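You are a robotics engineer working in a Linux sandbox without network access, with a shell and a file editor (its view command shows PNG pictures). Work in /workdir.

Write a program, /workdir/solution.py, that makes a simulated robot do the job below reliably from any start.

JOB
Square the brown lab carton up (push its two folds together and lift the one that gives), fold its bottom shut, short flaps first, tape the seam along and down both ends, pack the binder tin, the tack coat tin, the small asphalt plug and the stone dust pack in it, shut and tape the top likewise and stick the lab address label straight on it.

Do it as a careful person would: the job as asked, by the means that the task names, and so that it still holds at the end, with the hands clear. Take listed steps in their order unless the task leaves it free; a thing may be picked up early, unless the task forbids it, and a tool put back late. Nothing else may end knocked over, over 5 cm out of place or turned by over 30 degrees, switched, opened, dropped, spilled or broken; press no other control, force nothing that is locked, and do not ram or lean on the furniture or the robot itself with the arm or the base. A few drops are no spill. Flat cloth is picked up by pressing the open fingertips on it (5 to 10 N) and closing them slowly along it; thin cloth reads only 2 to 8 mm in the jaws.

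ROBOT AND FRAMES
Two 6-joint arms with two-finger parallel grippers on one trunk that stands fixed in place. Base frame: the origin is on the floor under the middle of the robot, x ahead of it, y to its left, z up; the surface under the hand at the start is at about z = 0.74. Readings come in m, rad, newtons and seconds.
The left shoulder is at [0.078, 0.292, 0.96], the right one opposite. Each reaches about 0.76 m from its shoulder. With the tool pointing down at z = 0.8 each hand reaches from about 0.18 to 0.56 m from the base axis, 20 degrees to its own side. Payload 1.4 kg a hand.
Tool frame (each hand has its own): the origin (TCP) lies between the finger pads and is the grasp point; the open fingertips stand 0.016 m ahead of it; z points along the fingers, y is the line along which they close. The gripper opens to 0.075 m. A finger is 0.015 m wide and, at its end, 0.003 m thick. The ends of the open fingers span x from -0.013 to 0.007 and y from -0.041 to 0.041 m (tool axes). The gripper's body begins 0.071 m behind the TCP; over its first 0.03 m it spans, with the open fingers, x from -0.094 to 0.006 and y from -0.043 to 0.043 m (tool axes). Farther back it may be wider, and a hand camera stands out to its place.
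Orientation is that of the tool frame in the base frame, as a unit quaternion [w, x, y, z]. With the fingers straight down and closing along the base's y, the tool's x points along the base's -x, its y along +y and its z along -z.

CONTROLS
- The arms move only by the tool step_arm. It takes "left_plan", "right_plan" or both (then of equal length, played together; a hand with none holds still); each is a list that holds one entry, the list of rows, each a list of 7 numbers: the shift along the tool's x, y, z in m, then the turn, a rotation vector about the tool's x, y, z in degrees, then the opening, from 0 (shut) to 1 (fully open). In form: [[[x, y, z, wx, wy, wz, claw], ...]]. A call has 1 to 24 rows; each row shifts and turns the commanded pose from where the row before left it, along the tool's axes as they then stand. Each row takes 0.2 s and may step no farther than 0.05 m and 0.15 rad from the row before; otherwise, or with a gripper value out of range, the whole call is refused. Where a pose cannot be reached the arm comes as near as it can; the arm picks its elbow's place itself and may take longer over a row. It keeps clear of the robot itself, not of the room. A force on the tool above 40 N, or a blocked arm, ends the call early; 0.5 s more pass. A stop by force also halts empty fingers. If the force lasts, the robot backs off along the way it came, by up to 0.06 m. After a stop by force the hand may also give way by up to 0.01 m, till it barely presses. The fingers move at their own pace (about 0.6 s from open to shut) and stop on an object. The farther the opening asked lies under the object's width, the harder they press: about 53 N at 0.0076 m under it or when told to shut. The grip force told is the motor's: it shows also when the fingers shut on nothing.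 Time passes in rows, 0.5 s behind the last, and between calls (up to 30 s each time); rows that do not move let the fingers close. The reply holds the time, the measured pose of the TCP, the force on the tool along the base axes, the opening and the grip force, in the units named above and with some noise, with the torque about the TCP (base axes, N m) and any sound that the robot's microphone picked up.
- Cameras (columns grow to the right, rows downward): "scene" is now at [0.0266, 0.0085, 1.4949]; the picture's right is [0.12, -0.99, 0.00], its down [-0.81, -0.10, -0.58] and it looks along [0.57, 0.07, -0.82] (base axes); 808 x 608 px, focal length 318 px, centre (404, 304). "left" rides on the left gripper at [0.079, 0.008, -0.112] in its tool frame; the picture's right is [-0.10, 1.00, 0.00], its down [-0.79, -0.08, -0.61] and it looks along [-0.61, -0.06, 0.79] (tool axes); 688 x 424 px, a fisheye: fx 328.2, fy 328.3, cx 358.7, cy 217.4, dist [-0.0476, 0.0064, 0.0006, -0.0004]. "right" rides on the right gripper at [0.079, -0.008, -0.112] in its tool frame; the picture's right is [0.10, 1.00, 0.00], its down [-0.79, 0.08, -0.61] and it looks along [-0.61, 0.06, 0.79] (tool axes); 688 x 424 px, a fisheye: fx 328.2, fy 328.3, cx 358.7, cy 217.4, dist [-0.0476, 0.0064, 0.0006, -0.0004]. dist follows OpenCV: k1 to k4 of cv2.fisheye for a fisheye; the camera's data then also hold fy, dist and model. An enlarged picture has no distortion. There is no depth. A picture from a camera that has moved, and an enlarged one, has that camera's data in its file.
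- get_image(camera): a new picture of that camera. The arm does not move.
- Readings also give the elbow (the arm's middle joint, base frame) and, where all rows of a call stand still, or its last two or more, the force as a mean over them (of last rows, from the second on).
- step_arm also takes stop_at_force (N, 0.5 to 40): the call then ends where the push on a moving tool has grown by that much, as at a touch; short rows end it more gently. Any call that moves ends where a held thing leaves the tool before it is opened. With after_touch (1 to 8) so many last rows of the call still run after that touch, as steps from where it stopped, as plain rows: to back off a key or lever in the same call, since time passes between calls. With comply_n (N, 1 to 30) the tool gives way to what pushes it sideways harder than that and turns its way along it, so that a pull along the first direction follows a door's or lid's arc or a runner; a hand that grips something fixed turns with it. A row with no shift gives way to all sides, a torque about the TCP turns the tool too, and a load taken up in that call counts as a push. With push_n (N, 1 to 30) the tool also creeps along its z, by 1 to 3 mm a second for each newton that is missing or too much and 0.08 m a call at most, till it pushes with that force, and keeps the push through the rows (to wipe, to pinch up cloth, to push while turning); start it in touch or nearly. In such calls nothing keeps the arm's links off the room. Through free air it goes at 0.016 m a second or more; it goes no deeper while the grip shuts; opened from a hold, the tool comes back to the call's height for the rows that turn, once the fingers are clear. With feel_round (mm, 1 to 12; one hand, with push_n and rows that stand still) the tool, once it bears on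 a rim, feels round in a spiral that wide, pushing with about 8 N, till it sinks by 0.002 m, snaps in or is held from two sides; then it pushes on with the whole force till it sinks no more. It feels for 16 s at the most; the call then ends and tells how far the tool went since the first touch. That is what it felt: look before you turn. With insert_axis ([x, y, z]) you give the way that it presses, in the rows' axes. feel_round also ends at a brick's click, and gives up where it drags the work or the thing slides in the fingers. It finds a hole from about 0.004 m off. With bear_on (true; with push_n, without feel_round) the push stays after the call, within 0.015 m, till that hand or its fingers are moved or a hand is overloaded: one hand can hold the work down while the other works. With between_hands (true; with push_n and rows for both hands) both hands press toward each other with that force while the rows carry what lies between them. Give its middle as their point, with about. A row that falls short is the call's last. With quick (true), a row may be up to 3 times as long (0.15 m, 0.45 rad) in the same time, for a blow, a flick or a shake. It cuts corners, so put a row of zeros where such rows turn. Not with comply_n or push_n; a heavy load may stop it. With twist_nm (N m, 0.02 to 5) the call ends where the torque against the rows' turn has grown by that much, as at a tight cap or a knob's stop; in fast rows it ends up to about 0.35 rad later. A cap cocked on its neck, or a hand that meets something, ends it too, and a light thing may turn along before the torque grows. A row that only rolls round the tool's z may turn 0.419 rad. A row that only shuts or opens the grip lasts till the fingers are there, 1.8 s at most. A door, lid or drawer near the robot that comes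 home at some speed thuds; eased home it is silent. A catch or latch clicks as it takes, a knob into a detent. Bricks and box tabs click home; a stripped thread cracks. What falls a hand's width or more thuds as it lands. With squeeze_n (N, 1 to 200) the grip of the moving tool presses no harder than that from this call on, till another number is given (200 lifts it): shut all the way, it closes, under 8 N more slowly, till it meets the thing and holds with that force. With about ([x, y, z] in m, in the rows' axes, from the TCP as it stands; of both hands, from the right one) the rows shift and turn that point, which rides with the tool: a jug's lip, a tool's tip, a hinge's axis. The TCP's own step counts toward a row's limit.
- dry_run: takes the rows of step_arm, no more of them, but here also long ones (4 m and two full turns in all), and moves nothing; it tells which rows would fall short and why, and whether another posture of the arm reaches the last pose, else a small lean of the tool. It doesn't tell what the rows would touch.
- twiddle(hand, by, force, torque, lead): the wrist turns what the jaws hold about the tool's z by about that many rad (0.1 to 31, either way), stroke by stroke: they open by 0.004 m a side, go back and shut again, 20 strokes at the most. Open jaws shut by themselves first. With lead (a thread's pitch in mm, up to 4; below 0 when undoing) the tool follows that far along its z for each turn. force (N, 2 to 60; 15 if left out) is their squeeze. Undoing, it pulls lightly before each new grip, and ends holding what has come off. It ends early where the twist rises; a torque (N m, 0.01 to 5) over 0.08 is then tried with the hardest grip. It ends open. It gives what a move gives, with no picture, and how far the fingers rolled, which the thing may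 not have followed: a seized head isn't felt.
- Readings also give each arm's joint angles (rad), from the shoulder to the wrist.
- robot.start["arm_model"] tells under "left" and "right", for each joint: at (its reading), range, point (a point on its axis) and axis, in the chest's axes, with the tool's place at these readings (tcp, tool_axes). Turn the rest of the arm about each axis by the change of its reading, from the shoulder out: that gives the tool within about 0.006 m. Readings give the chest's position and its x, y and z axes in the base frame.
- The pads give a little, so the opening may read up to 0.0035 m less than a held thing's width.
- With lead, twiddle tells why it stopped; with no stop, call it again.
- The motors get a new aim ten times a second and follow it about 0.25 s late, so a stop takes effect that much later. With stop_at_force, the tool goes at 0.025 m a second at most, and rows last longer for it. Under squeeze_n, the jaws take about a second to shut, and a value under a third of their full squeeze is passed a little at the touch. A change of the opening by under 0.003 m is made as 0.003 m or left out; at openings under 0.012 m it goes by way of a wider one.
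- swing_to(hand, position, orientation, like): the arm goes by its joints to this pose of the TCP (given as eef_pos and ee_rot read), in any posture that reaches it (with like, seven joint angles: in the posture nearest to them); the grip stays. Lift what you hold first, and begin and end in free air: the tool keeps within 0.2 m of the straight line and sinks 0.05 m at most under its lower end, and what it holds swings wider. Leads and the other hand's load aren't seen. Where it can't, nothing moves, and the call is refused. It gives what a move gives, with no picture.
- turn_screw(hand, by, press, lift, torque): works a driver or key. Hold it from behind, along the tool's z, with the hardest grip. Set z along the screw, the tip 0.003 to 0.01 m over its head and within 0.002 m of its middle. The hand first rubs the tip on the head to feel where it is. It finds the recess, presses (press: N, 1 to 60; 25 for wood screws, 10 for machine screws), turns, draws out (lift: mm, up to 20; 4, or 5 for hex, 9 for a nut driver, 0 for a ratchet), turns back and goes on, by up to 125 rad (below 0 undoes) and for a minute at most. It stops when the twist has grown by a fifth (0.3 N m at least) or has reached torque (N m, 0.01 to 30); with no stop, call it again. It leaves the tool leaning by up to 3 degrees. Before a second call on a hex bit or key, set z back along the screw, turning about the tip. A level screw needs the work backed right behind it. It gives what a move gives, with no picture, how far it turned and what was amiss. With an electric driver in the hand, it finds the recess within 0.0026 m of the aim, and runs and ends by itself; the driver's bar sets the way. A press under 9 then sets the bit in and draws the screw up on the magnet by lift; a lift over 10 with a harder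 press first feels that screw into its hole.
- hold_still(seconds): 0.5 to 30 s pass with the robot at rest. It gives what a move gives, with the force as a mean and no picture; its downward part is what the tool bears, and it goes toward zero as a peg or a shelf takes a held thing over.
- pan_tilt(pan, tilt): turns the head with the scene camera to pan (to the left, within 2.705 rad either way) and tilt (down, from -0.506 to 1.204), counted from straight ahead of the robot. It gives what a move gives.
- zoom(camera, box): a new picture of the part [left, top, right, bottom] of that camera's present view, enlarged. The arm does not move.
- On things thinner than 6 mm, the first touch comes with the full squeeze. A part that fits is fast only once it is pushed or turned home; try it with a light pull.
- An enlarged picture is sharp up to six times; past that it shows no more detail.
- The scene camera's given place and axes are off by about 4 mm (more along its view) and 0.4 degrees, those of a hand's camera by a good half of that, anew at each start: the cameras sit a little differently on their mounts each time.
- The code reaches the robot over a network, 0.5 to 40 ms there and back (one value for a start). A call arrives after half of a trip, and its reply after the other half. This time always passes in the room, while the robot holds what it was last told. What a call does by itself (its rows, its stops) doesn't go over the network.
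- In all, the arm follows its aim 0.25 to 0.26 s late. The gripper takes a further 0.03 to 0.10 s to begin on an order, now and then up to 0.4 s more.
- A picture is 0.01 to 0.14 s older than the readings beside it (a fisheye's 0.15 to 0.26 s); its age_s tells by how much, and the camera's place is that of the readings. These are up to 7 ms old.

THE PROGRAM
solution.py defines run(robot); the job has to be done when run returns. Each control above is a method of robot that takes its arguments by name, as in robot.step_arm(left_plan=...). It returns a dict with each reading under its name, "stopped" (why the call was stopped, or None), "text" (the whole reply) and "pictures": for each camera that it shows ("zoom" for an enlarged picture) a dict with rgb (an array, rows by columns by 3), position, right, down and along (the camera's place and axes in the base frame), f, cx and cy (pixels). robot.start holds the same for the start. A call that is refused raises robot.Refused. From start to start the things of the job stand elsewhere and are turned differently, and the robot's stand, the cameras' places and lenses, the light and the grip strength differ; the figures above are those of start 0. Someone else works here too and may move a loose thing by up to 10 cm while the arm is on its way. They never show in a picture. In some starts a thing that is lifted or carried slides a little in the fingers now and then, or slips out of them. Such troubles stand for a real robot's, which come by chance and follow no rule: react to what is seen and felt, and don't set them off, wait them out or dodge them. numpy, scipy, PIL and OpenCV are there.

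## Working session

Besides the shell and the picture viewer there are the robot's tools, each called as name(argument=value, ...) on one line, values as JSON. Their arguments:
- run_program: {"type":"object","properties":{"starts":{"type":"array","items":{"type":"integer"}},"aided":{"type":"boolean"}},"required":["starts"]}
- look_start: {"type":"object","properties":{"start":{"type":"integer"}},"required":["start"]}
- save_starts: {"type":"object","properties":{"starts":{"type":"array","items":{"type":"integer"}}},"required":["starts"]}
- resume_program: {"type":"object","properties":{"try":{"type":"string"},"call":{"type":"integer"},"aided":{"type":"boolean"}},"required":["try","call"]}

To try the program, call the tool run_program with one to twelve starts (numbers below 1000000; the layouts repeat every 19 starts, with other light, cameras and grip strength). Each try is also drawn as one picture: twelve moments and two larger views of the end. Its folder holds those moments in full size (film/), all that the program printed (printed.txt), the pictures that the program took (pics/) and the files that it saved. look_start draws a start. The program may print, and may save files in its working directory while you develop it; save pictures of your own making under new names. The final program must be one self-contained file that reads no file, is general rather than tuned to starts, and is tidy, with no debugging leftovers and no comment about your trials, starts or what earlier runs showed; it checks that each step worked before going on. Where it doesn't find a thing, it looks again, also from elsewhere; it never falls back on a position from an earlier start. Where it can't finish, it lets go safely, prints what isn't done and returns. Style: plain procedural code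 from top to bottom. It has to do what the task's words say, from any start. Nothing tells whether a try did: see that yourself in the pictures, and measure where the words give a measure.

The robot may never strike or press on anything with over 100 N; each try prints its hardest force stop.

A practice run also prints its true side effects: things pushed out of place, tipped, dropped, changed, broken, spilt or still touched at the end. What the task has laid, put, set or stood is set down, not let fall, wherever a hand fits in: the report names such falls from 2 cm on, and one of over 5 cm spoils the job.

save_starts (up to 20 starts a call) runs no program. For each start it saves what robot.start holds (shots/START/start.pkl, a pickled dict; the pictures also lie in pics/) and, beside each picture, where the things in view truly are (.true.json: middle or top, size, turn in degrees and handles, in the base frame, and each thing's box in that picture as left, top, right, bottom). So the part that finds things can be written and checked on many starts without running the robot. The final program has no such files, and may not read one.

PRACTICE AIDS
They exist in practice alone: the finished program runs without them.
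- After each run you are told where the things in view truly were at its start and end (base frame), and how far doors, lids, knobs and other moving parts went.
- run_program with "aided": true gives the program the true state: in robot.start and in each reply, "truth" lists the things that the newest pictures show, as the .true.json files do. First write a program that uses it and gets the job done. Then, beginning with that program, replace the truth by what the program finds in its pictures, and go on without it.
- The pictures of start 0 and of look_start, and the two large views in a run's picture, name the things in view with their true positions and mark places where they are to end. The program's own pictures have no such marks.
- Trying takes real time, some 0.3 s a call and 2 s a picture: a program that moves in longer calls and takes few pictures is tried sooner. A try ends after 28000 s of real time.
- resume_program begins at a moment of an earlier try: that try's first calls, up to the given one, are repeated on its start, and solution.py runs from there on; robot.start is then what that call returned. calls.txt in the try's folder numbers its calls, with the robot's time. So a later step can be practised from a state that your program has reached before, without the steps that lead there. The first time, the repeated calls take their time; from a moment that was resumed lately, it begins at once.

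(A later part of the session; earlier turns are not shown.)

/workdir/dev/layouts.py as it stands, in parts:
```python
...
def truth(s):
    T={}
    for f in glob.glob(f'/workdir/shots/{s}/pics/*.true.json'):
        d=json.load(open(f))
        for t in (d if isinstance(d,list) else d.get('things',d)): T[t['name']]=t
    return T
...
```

```bash
cd /workdir; ls dev; ls runs | tail -5; cat dev/lib.py
```

```text
__pycache__
base0.py
carve.py
e1.py
e10.py
e11.py
e12.py
e13.py
e14.py
e15.py
e16.py
e17.py
e18.py
e2.py
e3.py
e4.py
e5.py
e6.py
e7.py
e8.py
e9.py
kin.py
layouts.py
lib.py
mock.py
rect.py
sheet.py
use.sh
vox0.npy
vox1.npy
038_start9
039_start9
040_start9
041_start9
042_start9
import time, pickle, os, sys
import numpy as np
from kin import *
from PIL import Image
np.set_printoptions(precision=4,suppress=True,linewidth=220)
DOWN=np.diag([-1.0,1,-1])
X,Y,Z=np.eye(3)
ST={}
def pose(h):
    r=ST['r']; w,x,y,z=r[h+'_ee_rot']
    return np.array(r[h+'_eef_pos']),Rot.from_quat([x,y,z,w]).as_matrix()
def quat(R):
    x,y,z,w=Rot.from_matrix(R).as_quat(); return [w,x,y,z]
def rv(R): return Rot.from_matrix(R).as_rotvec()
def begin(robot):
    ST.update(robot=robot,r=robot.start,cmd={},claw={},t0=time.time(),n=0,truth={})
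    for h in SIDE:
        ST['cmd'][h]=pose(h); w=robot.start[h+'_grip_width']
        ST['claw'][h]=0.0 if robot.start[h+'_grasp_force']>3 else min(1.0,w/0.075)
    note(robot.start); ST['V']={}
    if robot.start['time']>0.5:
        import glob
        key=np.hstack(stamp(robot.start)); best=(1e9,None)
        for f in sorted(glob.glob('/workdir/runs/*/cmdlog.pkl'))[::-1][:60]:
            try: L=pickle.load(open(f,'rb'))
            except Exception: continue
            for k in L:
                d=np.abs((np.hstack(k)-key)*[0.002,1,1,1,1,1,1]).max()
                if d<best[0]-1e-9: best=(d,L[k],f)
        if best[0]>0.003: print('no command log for this moment',key,best[0])
        else: ST['cmd'],ST['claw'],T,ST['V']=pickle.loads(best[1]); ST['truth']={**T,**ST['truth']}
def stamp(r): return (r['time'],tuple(r['left_eef_pos']),tuple(r['right_eef_pos']))
LOG={}
def log_state():
    LOG[stamp(ST['r'])]=pickle.dumps((ST['cmd'],ST['claw'],ST['truth'],ST['V']))
    if len(LOG)%10==0: save_log()
def save_log():
    if LOG: pickle.dump(LOG,open('cmdlog.pkl','wb'))
import atexit; atexit.register(save_log)
def note(r):
    for t in r.get('truth',[]) or []: ST['truth'][t['name']]=t
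def call(name,**kw):
    r=getattr(ST['robot'],name)(**kw); ST['n']+=1; note(r)
    if 'left_eef_pos' in r: ST['r']=r
    log_state()
    return r
def tool(az=0,pitch=0,roll=0,yaw=0):
    """tool down, pitched forward by pitch, heading az, rolled about own z"""
    return rot(Z,az)@rot(Y,-pitch)@DOWN@rot(X,-yaw)@rot(Z,roll)
def play(paths,**kw):
    """paths: hand -> list of (p,R,claw) one per row"""
    n=len(next(iter(paths.values()))); r=None
    for i in range(0,n,24):
        args={}
        for h,path in paths.items():
            p,R=ST['cmd'][h]; rows=[]
            for p1,R1,c in path[i:i+24]:
                rows.append([*map(float,R.T@(p1-p)),*map(float,np.degrees(rv(R.T@R1))),float(c)]); p,R=p1,R1
            args[h+'_plan']=[rows]; ST['cmd'][h]=(p,R); ST['claw'][h]=c
        r=call('step_arm',**args,**kw)
        if 'out of reach' in r['text']:
            raise RuntimeError([l for l in r['text'].split('\n') if 'out of reach' in l])
        if r['stopped']:
            for h in paths: ST['cmd'][h]=pose(h)
            log_state(); break
    return r
def between(a,b,s):
    return a[0]+(b[0]-a[0])*s, a[1]@Rot.from_rotvec(rv(a[1].T@b[1])*s).as_matrix()
def nrows(a,b,step,turn): return max(1,int(np.ceil(max(np.linalg.norm(b[0]-a[0])/step,np.linalg.norm(rv(a[1].T@b[1]))/turn)-1e-6)))
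def move2(goals,step=0.03,turn=0.12,claw=None,**kw):
    """goals: hand -> list of (p,R) waypoints, equal length"""
    paths={h:[] for h in goals}; cur={h:ST['cmd'][h] for h in goals}
    for k in range(len(next(iter(goals.values())))):
        nxt={h:(np.array(g[k][0],float) if g[k][0] is not None else cur[h][0], g[k][1] if g[k][1] is not None else cur[h][1]) for h,g in goals.items()}
        n=max(nrows(cur[h],nxt[h],step,turn) for h in goals)
        for h in goals:
            c=ST['claw'][h] if claw is None else (claw.get(h,ST['claw'][h]) if isinstance(claw,dict) else claw)
            paths[h]+=[(*between(cur[h],nxt[h],(i+1)/n),c) for i in range(n)]
        cur=nxt
    return play(paths,**kw)
def move(h,p=None,R=None,**kw): return move2({h:[(p,R)]},**kw)
def shift(h,d,**kw): return move(h,ST['cmd'][h][0]+np.array(d,float),None,**kw)
def grip(h,c,n=1,**kw): return play({h:[(*ST['cmd'][h],c)]*n},**kw)
def jpath(h,a,b,step=0.04,turn=0.13):
    qa,qb=ik(h,*a),ik(h,*b)
    assert qb is not None, ('unreachable',h,b[0])
    if margin(h,*b)<0: print('  !! limit',h,b[0],qb)
    n=1
    while True:
        P=[a]+[fk(h,qa+(qb-qa)*(i+1)/n)[:2] for i in range(n)]
        if all(nrows(P[i],P[i+1],step,turn)==1 for i in range(n)): return P[1:]
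        n+=1
def travel2(goals,claw=None,**kw):
    paths={}
    for h,ws in goals.items():
        cur=ST['cmd'][h]; P=[]
        for p,R in ws:
            b=(np.array(p,float),R); P+=jpath(h,cur,b,**kw); cur=b
        c=ST['claw'][h] if claw is None else (claw.get(h,ST['claw'][h]) if isinstance(claw,dict) else claw)
        paths[h]=[(p,R,c) for p,R in P]
    n=max(map(len,paths.values()))
    return play({h:P+[P[-1]]*(n-len(P)) for h,P in paths.items()})
def travel(h,p,R,**kw): return travel2({h:[(p,R)]},**kw)
def show(tag,*hs):
    r=ST['r']; s=f"[{ST['n']}] {tag} t={r['time']} rt={time.time()-ST['t0']:.0f}"
    for h in hs:
        p,R=pose(h); pc,Rc=ST['cmd'][h]
        s+=f" | {h[0]} p={p} e={((p-pc)*1000).round(1)} er={np.degrees(rv(R@Rc.T)).round(1)} F={r[h+'_force']} w={r[h+'_grip_width']}"
    snd=[l for l in r['text'].split('\n') if 'sound' in l or 'heard' in l or 'short' in l]
    print(s,r['stopped'] or '',*snd,flush=True)
def snap(name,cam='scene',box=None):
    r=call('zoom',camera=cam,box=[float(b) for b in box]) if box is not None else call('get_image',camera=cam)
    pic=r['pictures']['zoom' if box is not None else cam]
    if name:
        Image.fromarray(pic['rgb']).save(name+'.png'); pickle.dump(dict(pic,state={k:v for k,v in ST['r'].items() if k not in('pictures','text')},truth=r.get('truth')),open(name+'.pkl','wb'))
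    if box is None: ST['cam_'+cam]=pic
    return pic
def project(pic,P):
    d=np.asarray(P,float)-pic['position']; x,y,z=d@pic['right'],d@pic['down'],d@pic['along']
    if pic.get('model')=='fisheye':
        r=np.hypot(x,y)+1e-12; th=np.arctan2(r,z); k=pic['dist']
        td=th*(1+k[0]*th**2+k[1]*th**4+k[2]*th**6+k[3]*th**8)
        return np.stack([pic['cx']+pic['f']*td*x/r,pic['cy']+pic.get('fy',pic['f'])*td*y/r],-1)
    return np.stack([pic['cx']+pic['f']*x/z,pic['cy']+pic['f']*y/z],-1)
def ray(pic,uv):
    uv=np.asarray(uv,float); x=(uv[...,0]-pic['cx'])/pic['f']; y=(uv[...,1]-pic['cy'])/pic.get('fy',pic['f']); z=np.ones_like(x)
    if pic.get('model')=='fisheye':
        td=np.hypot(x,y)+1e-12; th=td.copy(); k=pic['dist']
        for _ in range(8): th=td/(1+k[0]*th**2+k[1]*th**4+k[2]*th**6+k[3]*th**8)
        x,y,z=x/td*np.sin(th),y/td*np.sin(th),np.cos(th)
    d=x[...,None]*pic['right']+y[...,None]*pic['down']+z[...,None]*pic['along']
    return d/np.linalg.norm(d,axis=-1,keepdims=True)
def on_level(pic,uv,z):
    d=ray(pic,uv); return pic['position']+d*((z-pic['position'][2])/d[...,2])[...,None]
def snap_at(name,P,half):
    """zoomed scene picture round a point"""
    pic=ST.get('cam_scene') or ST['robot'].start['pictures'].get('scene') or snap(None)
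    ST['cam_scene']=pic
    u,v=project(pic,P); w=half*pic['f']/((np.array(P)-pic['position'])@pic['along'])
    return snap(name,'scene',[max(0,u-w*1.33),max(0,v-w),min(808,u+w*1.33),min(608,v+w)])
def angles():
    return ' '.join(f"{n[17:].replace(' ','_')}={t['now']:.0f}" for n,t in sorted(ST['truth'].items()) if 'now' in t)
def tipto(tip,R): return (np.array(tip,float)-0.016*R[:,2],R)
def short():
    T=ST['truth']; s=''
    for n in('right wall','left wall','back wall','left bottom flap','right bottom flap','front bottom flap','back bottom flap','left top flap','right top flap','front top flap','back top flap'):
        t=T.get('brown lab carton '+n)
        if t: s+=' %s=%.0f'%(''.join(w[0] for w in n.split()),t['now'])
    t=T.get('brown lab carton inside',{})
    return s+f" in={t.get('top')} {t.get('yaw')}"
KP=np.array([80,80,80,10,10,10.])
def jac(h,q):
    p,R,_=fk(h,q); J=np.zeros((6,6))
    for i in range(6):
        d=q.copy(); d[i]+=1e-5; p1,R1,_=fk(h,d); J[:3,i]=(p1-p)/1e-5; J[3:,i]=rv(R1@R.T)/1e-5
    return J
def loaded(h,p,R,F,at=None,M=None):
    """commanded pose that makes the hand at (p,R) push with force F at the point at"""
    q=ik(h,p,R); at=p+0.016*R[:,2] if at is None else at
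    W=np.r_[F,np.cross(at-p,F)+(0 if M is None else M)]
    return fk(h,q+jac(h,q).T@W/KP)[:2]
def joints(tag,h):
    q=ik(h,*pose(h)); qc=ik(h,*ST['cmd'][h]); r=ST['r']
    tau=jac(h,q).T@np.r_[r[h+'_force'],r[h+'_wrist_torque']]
    print('   ',tag,h,'dq',(q-qc).round(3),'tau',tau.round(2),'k',(tau/(q-qc)).round(0))
def _quad(a,b,c,d,n=5,m=4):
    s=np.linspace(0,1,n)[:,None,None]; t=np.linspace(0,1,m)[None,:,None]
    a,b,c,d=map(np.array,(a,b,c,d))
    return ((1-s)*((1-t)*a+t*b)+s*((1-t)*c+t*d)).reshape(-1,3)
def _box(x,y,z,n=0.015):
    g=[np.linspace(a,b,max(2,int(round(abs(b-a)/n))+1)) for a,b in(x,y,z)]
    return np.stack(np.meshgrid(*g),-1).reshape(-1,3)
def hand_points(w=0.0):
    P=[]
    for s in(1,-1):
        for t0,t1 in((0,0),(0.003,0.026)):
            P.append(_quad([-0.008,s*(w/2+t0),0.016],[0.007,s*(w/2+t0),0.016],[-0.06,s*(w/2+t1),-0.042],[0.016,s*(w/2+t1),-0.042],8,5))
        P.append(_box((-0.092,0.018),(s*w/2,s*(w/2+0.028)),(-0.062,-0.046)))
    P.append(_box((-0.096,0.02),(-0.045,0.045),(-0.08,-0.056))); P.append(_box((-0.096,-0.08),(-0.058,0),(-0.06,-0.046)))
    P.append(_box((-0.08,-0.01),(-0.035,0.035),(-0.135,-0.08),0.02)); P.append(_box((-0.1,-0.08),(-0.035,0.035),(-0.105,-0.08),0.02))
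    P.append(_box((0.07,0.1),(-0.02,0.02),(-0.135,-0.105))); P.append(_box((0,0.07),(-0.005,0.005),(-0.125,-0.115)))
    P.append(_box((-0.085,0.0),(-0.042,0.042),(-0.2,-0.135),0.03))
    return np.vstack(P)
def box_dist(P,c,R,half):
    d=np.abs((P-c)@R)-half
    return np.linalg.norm(np.maximum(d,0),axis=-1)+np.minimum(d.max(-1),0)
def cyl_dist(P,c,r,top):
    d=np.stack([np.linalg.norm(P[...,:2]-np.array(c)[:2],axis=-1)-r,P[...,2]-top],-1)
    return np.linalg.norm(np.maximum(d,0),axis=-1)+np.minimum(d.max(-1),0)
def gaps(p,R,w=0.0,T=None):
    T=T or ST['truth']; P=p+hand_points(w)@R.T; o={}
    t=T.get('label feeder')
    if t: o['feeder']=box_dist(P,np.array(t['centre']),rot(Z,t['yaw']),np.array(t['size'])/2).min()
    t=T.get('lab address label')
    if t: o['label']=box_dist(P,np.array(t['centre']),rot(Z,t['yaw']),np.array([0.038,0.057,0.001])).min()
    t=T.get('red tape gun')
    if t:
        G=rot(Z,t['yaw']); c=np.array(t['centre'])
        o['gun']=min(cyl_dist(P,c+G@[0.036,0.009,0],0.054,0.798).min(),cyl_dist(P,c+G@[0.142,-0.05,0],0.025,0.798).min(),box_dist(P,c+G@[-0.092,-0.018,0],G,np.array([0.062,0.011,0.018])).min())
    for n in('binder tin','tack coat tin','small asphalt plug','stone dust pack'):
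        if n in T: o['items']=min(o.get('items',1),cyl_dist(P,T[n]['centre'],0.045 if 'pack' in n else 0.028,0.778).min())
    return {k:round(float(v),3) for k,v in o.items()}
def carton_frame():
    t=ST['truth']['brown lab carton inside']; yaw=t['yaw']; a=np.radians(yaw); u=np.array([np.cos(a),np.sin(a),0]); v=np.cross(Z,u)
    return np.array([*t['top'][:2],0.74])+0.0445*v,u,v,yaw
def wrist_force(h,at=None):
    """force that the hand exerts at the point at (fingertip), from the wrist's deflection; only the part across the arm"""
    p,R=pose(h); q=ik(h,p,R); qc=ik(h,*ST['cmd'][h]); J=jac(h,q); at=p+0.016*R[:,2] if at is None else at
    Jp=J[:3]+np.cross(J[3:].T,at-p).T
    tau=KP*(qc-q); W=np.array([.04,.04,.04,1,1,1])[:,None]
    return np.linalg.lstsq(W*Jp.T,W[:,0]*tau,rcond=None)[0],tau
def body_ok(p,R,w=0):
    P=p+hand_points(w)@R.T
    return not np.any((P[:,0]<0.157)&(P[:,2]<0.872))
def apart(a,b,wa=0,wb=0):
    from scipy.spatial import cKDTree
    return round(float(cKDTree(a[0]+hand_points(wa)@a[1].T).query(b[0]+hand_points(wb)@b[1].T)[0].min()),3)
def tip(h):
    p,R=pose(h); return p+0.016*R[:,2]
def cs(a): return np.cos(np.radians(a)),np.sin(np.radians(a))
def arm_points(h,p,R,w=0):
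    """points and radii that cover hand, wrist and forearm"""
    H=p+hand_points(w)@R.T; q=ik(h,p,R)
    if q is None: return H,np.zeros(len(H))
    s,e,wr,c=fk(h,q)[2]; L=np.vstack([np.linspace(e,wr,8),np.linspace(wr,c,3)])
    return np.vstack([H,L]),np.r_[np.zeros(len(H)),np.full(len(L),0.04)]
def arms_apart(a,b,wa=0,wb=0):
    from scipy.spatial.distance import cdist
    A,ra=arm_points('left',*a,wa); B,rb=arm_points('right',*b,wb)
    return round(float((cdist(A,B)-ra[:,None]-rb).min()),3)
def dry(paths):
    args={}
    for h,P in paths.items():
        p,R=ST['cmd'][h]; rows=[]
        for p1,R1 in P:
            rows.append([*map(float,R.T@(p1-p)),*map(float,np.degrees(rv(R.T@R1))),0.0]); p,R=p1,R1
        args[h+'_plan']=[rows]
    return call('dry_run',**args)['text']
def touch(h,d,force=10,step=0.002):
    """move by d until contact; returns measured TCP at contact or None"""
    p,R=ST['cmd'][h]; d=np.array(d,float); n=int(np.ceil(np.linalg.norm(d)/step))
    r=play({h:[(p+d*(i+1)/n,R,ST['claw'][h]) for i in range(n)]},stop_at_force=force)
    if r['stopped']: ST['last_stop']=r['stopped']; return pose(h)[0]
def settle(h,p,tol=0.001,n=5,axes=(1,1,1)):
    """nudge the command until the measured TCP is at p"""
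    for k in range(n):
        e=(p-pose(h)[0])*axes
        if np.abs(e).max()<tol: return
        shift(h,e)
def finger(P,R,side,w=0.075):
    """pose that puts the inner edge of one fingertip at P; side: +1 the +y finger"""
    return (np.array(P,float)-0.016*R[:,2]-side*w/2*R[:,1],R)
def ftip(h,side,w=None):
    p,R=pose(h); w=ST['r'][h+'_grip_width'] if w is None else w
    return p+0.016*R[:,2]+side*w/2*R[:,1]
def gun_frame():
    t=ST['truth']['red tape gun']; return np.array(t['centre']),rot(Z,t['yaw']),t['yaw']
def park(claw=None):
    travel2({'left':[([0.3,0.4,1.0],tool(0))],'right':[([0.3,-0.4,1.0],tool(0))]},claw=claw)
def tr(n):
    t=ST['truth'].get(n,{}); return {k:t[k] for k in('centre','yaw','tilt') if k in t}
```

```bash
cd /workdir; cat dev/kin.py; cat dev/e16.py; cat dev/e17.py; cat dev/e18.py; cat dev/use.sh; cat dev/mock.py
```

```text
import numpy as np
from scipy.spatial.transform import Rotation as Rot

SIDE = {"left": 1.0, "right": -1.0}
LOW = np.array([-2.583, -1.535, 0.035, -1.535, -1.535, -2.059])
HIGH = np.array([2.583, 2.059, 3.054, 1.535, 1.535, 2.059])
UPPER, FORE, FORE_BEND, WRIST, HAND, CRANK = 0.2639, 0.2522, 0.2402, 0.074, 0.1662, 0.044


def unit(v):
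    v = np.asarray(v, float)
    return v / np.linalg.norm(v)


def rot(axis, deg):
    return Rot.from_rotvec(unit(axis) * np.radians(deg)).as_matrix()


def fk(hand, q):
    """q: azimuth, shoulder, elbow, wrist pitch, wrist yaw, roll. Gives TCP, axes and joint points."""
    az = q[0]
    r = np.array([np.cos(az), np.sin(az), 0.0]); n = np.array([-r[1], r[0], 0.0]); up = np.array([0, 0, 1.0])
    d = lambda a: r * np.sin(a) + up * np.cos(a)
    s = np.array([0.06, 0.3 * SIDE[hand], 0.96]) + 0.02 * r
    e = s + UPPER * d(q[1])
    w = e + FORE * d(q[1] + q[2] - FORE_BEND)
    ph = q[1] + q[2] + q[3]
    c = w + WRIST * d(ph)
    z = d(ph) * np.cos(q[4]) + n * np.sin(q[4])
    x0 = d(ph + np.pi / 2); y0 = np.cross(z, x0)
    x = x0 * np.cos(q[5]) + y0 * np.sin(q[5])
    R = np.column_stack([x, np.cross(z, x), z])
    return c + HAND * z + CRANK * x, R, [s, e, w, c]


def ik(hand, p, R):
    z, x = R[:, 2], R[:, 0]
    c = np.asarray(p) - HAND * z - CRANK * x - np.array([0.06, 0.3 * SIDE[hand], 0.96])
    az = np.arctan2(c[1], c[0])
    r = np.array([np.cos(az), np.sin(az), 0.0]); n = np.array([-r[1], r[0], 0.0])
    yaw = np.arcsin(np.clip(z @ n, -1, 1))
    ph = np.arctan2(z @ r, z[2]) % (2 * np.pi)
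    if ph > 1.75 * np.pi:
        ph -= 2 * np.pi
    x0 = r * np.cos(ph) - np.array([0, 0, 1.0]) * np.sin(ph)
    roll = np.arctan2(x @ np.cross(z, x0), x @ x0)
    u, v = c @ r - 0.02 - WRIST * np.sin(ph), c[2] - WRIST * np.cos(ph)
    cs = (u * u + v * v - UPPER ** 2 - FORE ** 2) / (2 * UPPER * FORE)
    if abs(cs) > 1:
        return None
    b = np.arccos(cs)
    sh = np.arctan2(u, v) - np.arctan2(FORE * np.sin(b), UPPER + FORE * cs)
    el = b + FORE_BEND
    return np.array([az, sh, el, ph - sh - el, yaw, roll])


def margin(hand, p, R):
    q = ik(hand, p, R)
    if q is None:
        return -1.0
    return min(np.min(q - LOW), np.min(HIGH - q), q[2] - FORE_BEND - 0.15)
from lib import *
def run(robot):
    begin(robot); park(claw={'left':0,'right':0.7})
    snap(None); g,G,gy=gun_frame(); R=tool(gy)
    P=g+G@[-0.078,-0.018,0]; P[2]=0.772
    travel('right',P+0.1*Z,R); move('right',P+0.01*Z,step=0.015); settle('right',P); snap('a','right')
    grip('right',0,n=4); show('grip','right')
    shift('right',0.05*Z,step=0.01); call('hold_still',seconds=1); show('lift','right'); print(ST['r']['right_wrist_torque'],ST['r']['right_grasp_force']); snap(None); print(tr('red tape gun')); snap('b','right'); snap_at('b2',P+[0.08,0,0.05],0.2)
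    shift('right',-0.17*Y,step=0.02); move('right',P-0.17*Y+0.005*Z,step=0.01); grip('right',0.7,n=3); shift('right',0.12*Z); snap(None); print(tr('red tape gun'))
    c,u,v,yaw=carton_frame(); R0=tool(yaw+90)
    a=c-0.04*u; b=c+0.21*u
    travel2({'left':[tipto(a+0.1*Z,R0)],'right':[tipto(b+0.1*Z,R0)]},claw=0)
    move2({'left':[tipto(a+0.035*Z,R0)],'right':[tipto(b+0.035*Z,R0)]},step=0.015)
    move2({'left':[tipto(a+0.003*Z,R0)],'right':[tipto(b+0.003*Z,R0)]},step=0.005); show('press','left','right')
    d=0.10*u-0.03*v
    move2({'left':[tipto(a+d*1.05+0.003*Z,R0)],'right':[tipto(b+d*1.05+0.003*Z,R0)]},step=0.012); show('drag','left','right')
    move2({'left':[tipto(a+d+0.08*Z,R0)],'right':[tipto(b+d+0.08*Z,R0)]})
    snap('c'); c1,u,v,yaw=carton_frame(); print(c1-c,d,yaw)
    F=np.array([u,v,Z]); c=c1
    RL=rot(v,-40)@tool(yaw+90,0); RR=rot(v,30)@tool(yaw+90,0)
    A=c-0.125*u; B=c+0.295*u
    pl=lambda P: finger(P,RL,-1,0.006); pr=lambda P: finger(P,RR,1,0.006)
    print(gaps(*pl(A-0.012*u)),gaps(*pr(B+0.012*u)))
    travel2({'left':[pl(A-0.015*u+0.12*Z),pl(A-0.015*u+0.04*Z)],'right':[pr(B+0.02*u+0.12*Z),pr(B+0.02*u+0.04*Z)]})
    move2({'left':[pl(A-0.015*u+0.02*Z)],'right':[pr(B+0.02*u+0.02*Z)]},step=0.01)
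    l0=touch('left',-0.04*Z); shift('left',0.008*Z)
    r0=touch('right',-0.04*Z)
    print('touch',F@(ftip('left',-1,0.006)-A),F@(ftip('right',1,0.006)-B))
    settle('right',r0+0.007*Z); settle('left',l0+0.001*Z)
    for k in range(7):
        move2({'left':[(ST['cmd']['left'][0]+0.004*u+0.7*(l0[2]+0.001-pose('left')[0][2])*Z,None)],'right':[(ST['cmd']['right'][0]-0.006*u+0.7*(r0[2]+0.007-pose('right')[0][2])*Z,None)]})
        gap=(ftip('right',1,0.006)-ftip('left',-1,0.006))@u
        print((F@wrist_force('left')[0]).round(1),(F@wrist_force('right')[0]).round(1),F@(pose('left')[0]-l0),F@(pose('right')[0]-r0),round(gap,4))
    TL=ftip('left',-1,0.006); TR=ftip('right',1,0.006); ST['V'].update(TL=TL,TR=TR,RL=RL,RR=RR,F=F)
    for f,z in((4,0),(8,0.0),(10,0.015),(10,0.035),(14,0.035),(17,0.035),(20,0.035),(23,0.035)):
        d=unit(TR+z*Z-TL)
        move2({'left':[loaded('left',*pl(TL),f*d-1*Z)],'right':[loaded('right',*pr(TR+z*Z),-f*d+0.5*Z)]},step=0.006); snap(None)
        T=ST['truth']
        print(f,z,(F@wrist_force('left')[0]).round(1),(F@wrist_force('right')[0]).round(1),F@(ftip('left',-1,0.006)-TL),F@(ftip('right',1,0.006)-TR),T['brown lab carton left wall']['now'],T['brown lab carton back wall']['centre'],ST['r']['stopped'] or '')
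        if T['brown lab carton left wall']['now']>8 or ST['r']['stopped']: break
from lib import *
def run(robot):
    begin(robot); V=ST['V']; F=V['F']; u,v,_=F; TL,TR=V['TL'],V['TR']
    def go(a,f):
        k=np.clip((a-30)/50,0,1); s=0.06*k*u
        RL=rot(v,-20*k)@V['RL']; RR=V['RR']
        A=TL+s+0.001*Z; C=TR+s+0.17*((cs(a)[0]-1)*u+(cs(a)[1]-0.035)*Z); d=unit(C-A)
        move2({'left':[loaded('left',*finger(A,RL,-1,0.006),f*d-1*Z)],'right':[loaded('right',*finger(C,RR,1,0.006),-f*d)]},step=0.01); snap(None)
        T=ST['truth']
        print(a,(F@wrist_force('left')[0]).round(1),(F@wrist_force('right')[0]).round(1),ST['r']['left_force'],ST['r']['right_force'],F@(ftip('left',-1,0.006)-A),F@(ftip('right',1,0.006)-C),T['brown lab carton left wall']['now'],T['brown lab carton back wall']['centre'],ST['r']['stopped'] or '')
    for a in(20,30,45,60,75,90,100,110): go(a,11 if a<50 else 9)
    snap_at('a',TL+0.15*u+0.08*Z,0.25)
    a0=110
    for f in(6,4,2,0): go(110,f)
    for a in(100,90,80): go(a,0)
    move2({'left':[(ST['cmd']['left'][0]-0.03*u+0.01*Z,None)],'right':[(ST['cmd']['right'][0]+0.03*u+0.04*Z,None)]}); snap(None); print(short())
    call('hold_still',seconds=10); snap('b'); print(short())
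from lib import *
def run(robot):
    begin(robot)
    ang=lambda: (snap(None),ST['r']['time'],ST['truth']['brown lab carton left wall']['now'])[1:]
    print(tip('left'),tip('right'))
    move2({'left':[(ST['cmd']['left'][0]+[0,0.04,0.1],None)],'right':[(ST['cmd']['right'][0]+[0,-0.12,0.03],None)]},step=0.04); print(ang())
    for k in(0.5,1,2,4,8,15,30): call('hold_still',seconds=k); print(ang())
#!/bin/bash
# make solution.py a thin wrapper round a dev script
{ echo "import sys; sys.path.insert(0,'/workdir/dev')"; cat /workdir/dev/$1; } > /workdir/solution.py
"""kinematic stand-in for the robot: python mock.py script.py start  (static truth, perfect tracking)"""
import sys,runpy,pickle,os
sys.path.insert(0,'/workdir/dev')
from lib import *
from layouts import truth
class Mock:
    class Refused(Exception): pass
    def __init__(s,n,over=None):
        s.start=pickle.load(open(f'/workdir/shots/{n}/start.pkl','rb')); s.T=truth(n); s.T.update(over or {}); s.start['truth']=list(s.T.values())
        s.r={k:v for k,v in s.start.items() if k not in('pictures','truth')}; s.n=0; s.warn=set()
        s.P={}
        for h in SIDE:
            w,x,y,z=s.r[h+'_ee_rot']; s.P[h]=(np.array(s.r[h+'_eef_pos']),Rot.from_quat([x,y,z,w]).as_matrix())
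    def reply(s,**k):
        s.n+=1
        for h in SIDE: s.r[h+'_eef_pos']=list(s.P[h][0]); s.r[h+'_ee_rot']=quat(s.P[h][1])
        return dict(s.r,text='',stopped=None,**k)
    def say(s,*a):
        if (s.n,a[0],a[1]) not in s.warn: s.warn.add((s.n,a[0],a[1])); print('   MOCK call',s.n+1,*a)
    def step_arm(s,**kw):
        pl={h:kw[h+'_plan'][0] for h in SIDE if h+'_plan' in kw}
        for i in range(len(next(iter(pl.values())))):
            for h,rows in pl.items():
                r=np.array(rows[i]); p,R=s.P[h]; s.P[h]=(p+R@r[:3],R@Rot.from_rotvec(np.radians(r[3:6])).as_matrix()); s.r[h+'_grip_width']=0.075*r[6]
                if margin(h,*s.P[h])<0: s.say(h,'limit',s.P[h][0],ik(h,*s.P[h]))
                if not body_ok(*s.P[h],0.075*r[6]): s.say(h,'body',s.P[h][0])
                g=gaps(*s.P[h],0.075*r[6],s.T)
                for k,x in g.items():
                    if x<0.004: s.say(h,k,x,s.P[h][0])
            d=arms_apart(s.P['left'],s.P['right'],s.r['left_grip_width'],s.r['right_grip_width'])
            if d<0.03: s.say('both','near',d)
        return dict(s.reply(),stopped='touch' if 'stop_at_force' in kw else None)
    def get_image(s,camera): return s.reply(pictures={camera:s.start['pictures'][camera]},truth=list(s.T.values()))
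    def zoom(s,camera,box): return s.reply(pictures={'zoom':s.start['pictures'][camera]},truth=list(s.T.values()))
    def hold_still(s,seconds): return s.reply()
    def pan_tilt(s,pan,tilt): return s.reply()
if __name__=='__main__':
    f=os.path.abspath(sys.argv[1]); os.makedirs('/tmp/mock',exist_ok=True); os.chdir('/tmp/mock')
    if sys.argv[2].isdigit(): M=Mock(int(sys.argv[2]))
    else:   # run folder and robot time: the logged state at that moment
        L=pickle.load(open(f'/workdir/runs/{sys.argv[2]}/cmdlog.pkl','rb')); key=[k for k in L if k[0]<=float(sys.argv[3])+0.06][-1]
        cmd,claw,T,V=pickle.loads(L[key]); M=Mock(int(sys.argv[2].split('start')[1])%19,T); M.P=dict(cmd)
        for h,p in zip(SIDE,key[1:]): M.r[h+'_grip_width']=0.075*claw[h]; M.start[h+'_eef_pos']=list(p)
        M.start['time']=key[0]
    runpy.run_path(f)['run'](M)
```

View /workdir/start0/pics/000_scene.png

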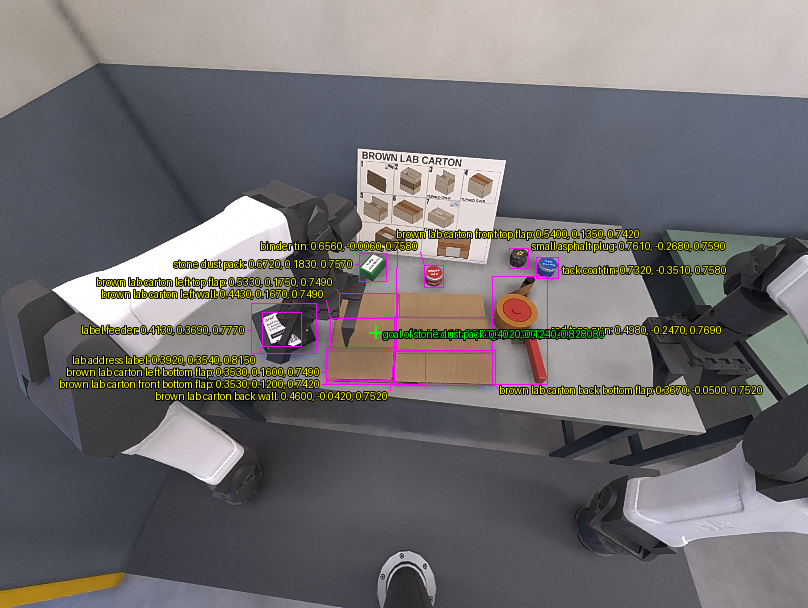

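```bash
cd /workdir; ls runs/042_start9 runs/042_start9/film; cat runs/042_start9/printed.txt; tail -12 runs/042_start9/calls.txt; python3 - <<'E'
import sys; sys.path.insert(0,'dev')
from layouts import truth
T=truth(9)
for k,t in T.items(): print(k,{a:b for a,b in t.items() if a not in('name','box')})
E
```

```text
runs/042_start9:
calls.txt
cmdlog.pkl
film
film.png
pics
printed.txt
solution.py

runs/042_start9/film:
00_68s.png
01_74s.png
02_74s.png
03_80s.png
04_95s.png
05_95s.png
06_105s.png
07_105s.png
08_116s.png
09_116s.png
10_116s.png
11_117s.png
[0.4328 0.2212 0.8859] [ 0.4351 -0.1962  0.9332]
Traceback (most recent call last):
  File "solution.py", line 7, in run
    move2({'left':[(ST['cmd']['left'][0]+[0,0.04,0.1],None)],'right':[(ST['cmd']['right'][0]+[0,-0.12,0.03],None)]},step=0.04); print(ang())
    ~~~~~^^^^^^^^^^^^^^^^^^^^^^^^^^^^^^^^^^^^^^^^^^^^^^^^^^^^^^^^^^^^^^^^^^^^^^^^^^^^^^^^^^^^^^^^^^^^^^^^^^^^^^^^^^^^^^^^^^^^^
  File "/workdir/dev/lib.py", line 80, in move2
    return play(paths,**kw)
  File "/workdir/dev/lib.py", line 62, in play
    raise RuntimeError([l for l in r['text'].split('\n') if 'out of reach' in l])
RuntimeError: ['left hand out of reach, approached as far as the arm can: row 2 (row 2: joint 4 at its end (1 is at the shoulder); short by 0.029 m and 0.017 rad)']
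89 82.0 s get_image
90 83.0 s step_arm
91 83.0 s get_image
92 84.0 s step_arm
93 84.0 s get_image
94 94.6 s hold_still
95 94.6 s get_image
96 105.2 s hold_still
97 105.2 s get_image
98 115.8 s hold_still
99 115.8 s get_image
100 116.8 s step_arm
binder tin {'centre': [0.692, 0.063, 0.758], 'size': [0.055, 0.055, 0.036], 'yaw': -178.0, 'tilt': 0, 'foot_top_z': [0.74, 0.776]}
brown lab carton inside {'top': [0.415, 0.135, 0.828], 'size': [0.238, 0.158], 'yaw': -90.0}
tack coat tin {'centre': [0.658, -0.103, 0.758], 'size': [0.055, 0.055, 0.036], 'yaw': 163.0, 'tilt': 0, 'foot_top_z': [0.74, 0.776]}
small asphalt plug {'centre': [0.718, -0.337, 0.759], 'size': [0.051, 0.051, 0.038], 'yaw': -10.0, 'tilt': 0, 'foot_top_z': [0.74, 0.778]}
stone dust pack {'centre': [0.635, 0.306, 0.757], 'size': [0.075, 0.05, 0.034], 'yaw': -151.0, 'tilt': 0, 'foot_top_z': [0.74, 0.774]}
lab address label {'centre': [0.455, 0.38, 0.815], 'size': [0.076, 0.114, 0.0], 'yaw': -90.0, 'tilt': 0, 'foot_top_z': [0.814, 0.816]}
brown lab carton back bottom flap {'centre': [0.366, -0.035, 0.752], 'handles': [[0.331, -0.076, 0.752]], 'moves': 'turns', 'axis': [0.0, -1.0, 0.0], 'pivot': [0.409, -0.035, 0.752], 'now': 0.0, 'shut_open': [90.0, 0.0]}
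brown lab carton back wall {'centre': [0.46, -0.035, 0.752], 'moves': 'turns', 'axis': [-1.0, 0.0, 0.0], 'pivot': [0.46, -0.16, 0.75], 'now': 178.0, 'shut_open': [90.0, 0.0]}
brown lab carton left bottom flap {'centre': [0.37, 0.175, 0.749], 'handles': [[0.335, 0.148, 0.75]], 'moves': 'turns', 'axis': [0.0, -1.0, 0.03], 'pivot': [0.413, 0.175, 0.749], 'now': 0.0, 'shut_open': [90.0, 0.0]}
brown lab carton front bottom flap {'centre': [0.366, 0.135, 0.742], 'handles': [[0.331, 0.176, 0.742]], 'moves': 'turns', 'axis': [0.0, 1.0, 0.0], 'pivot': [0.409, 0.135, 0.742], 'now': 0.0, 'shut_open': [90.0, 0.0]}
brown lab carton left wall {'centre': [0.46, 0.175, 0.749], 'moves': 'turns', 'axis': [-1.0, 0.0, 0.0], 'pivot': [0.46, 0.09, 0.75], 'now': 2.0, 'shut_open': [90.0, 0.0]}
label feeder {'centre': [0.481, 0.38, 0.777], 'size': [0.12, 0.118, 0.075], 'yaw': -90.0, 'tilt': 0, 'foot_top_z': [0.74, 0.815]}
brown lab carton back top flap {'centre': [0.554, -0.035, 0.752], 'handles': [[0.589, -0.035, 0.752]], 'moves': 'turns', 'axis': [0.0, 1.0, 0.0], 'pivot': [0.511, -0.035, 0.752], 'now': 0.0, 'shut_open': [90.0, 0.0]}
red tape gun {'centre': [0.466, -0.271, 0.769], 'size': [0.307, 0.125, 0.058], 'yaw': 10.0, 'tilt': 0, 'foot_top_z': [0.74, 0.798], 'handles': [[0.377, -0.304, 0.769]]}
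brown lab carton left top flap {'centre': [0.55, 0.175, 0.749], 'handles': [[0.585, 0.175, 0.749]], 'moves': 'turns', 'axis': [0.0, 1.0, -0.03], 'pivot': [0.507, 0.175, 0.749], 'now': 0.0, 'shut_open': [90.0, 0.0]}
brown lab carton front top flap {'centre': [0.554, 0.135, 0.742], 'handles': [[0.589, 0.135, 0.742]], 'moves': 'turns', 'axis': [0.0, -1.0, 0.0], 'pivot': [0.511, 0.135, 0.742], 'now': 0.0, 'shut_open': [90.0, 0.0]}
```

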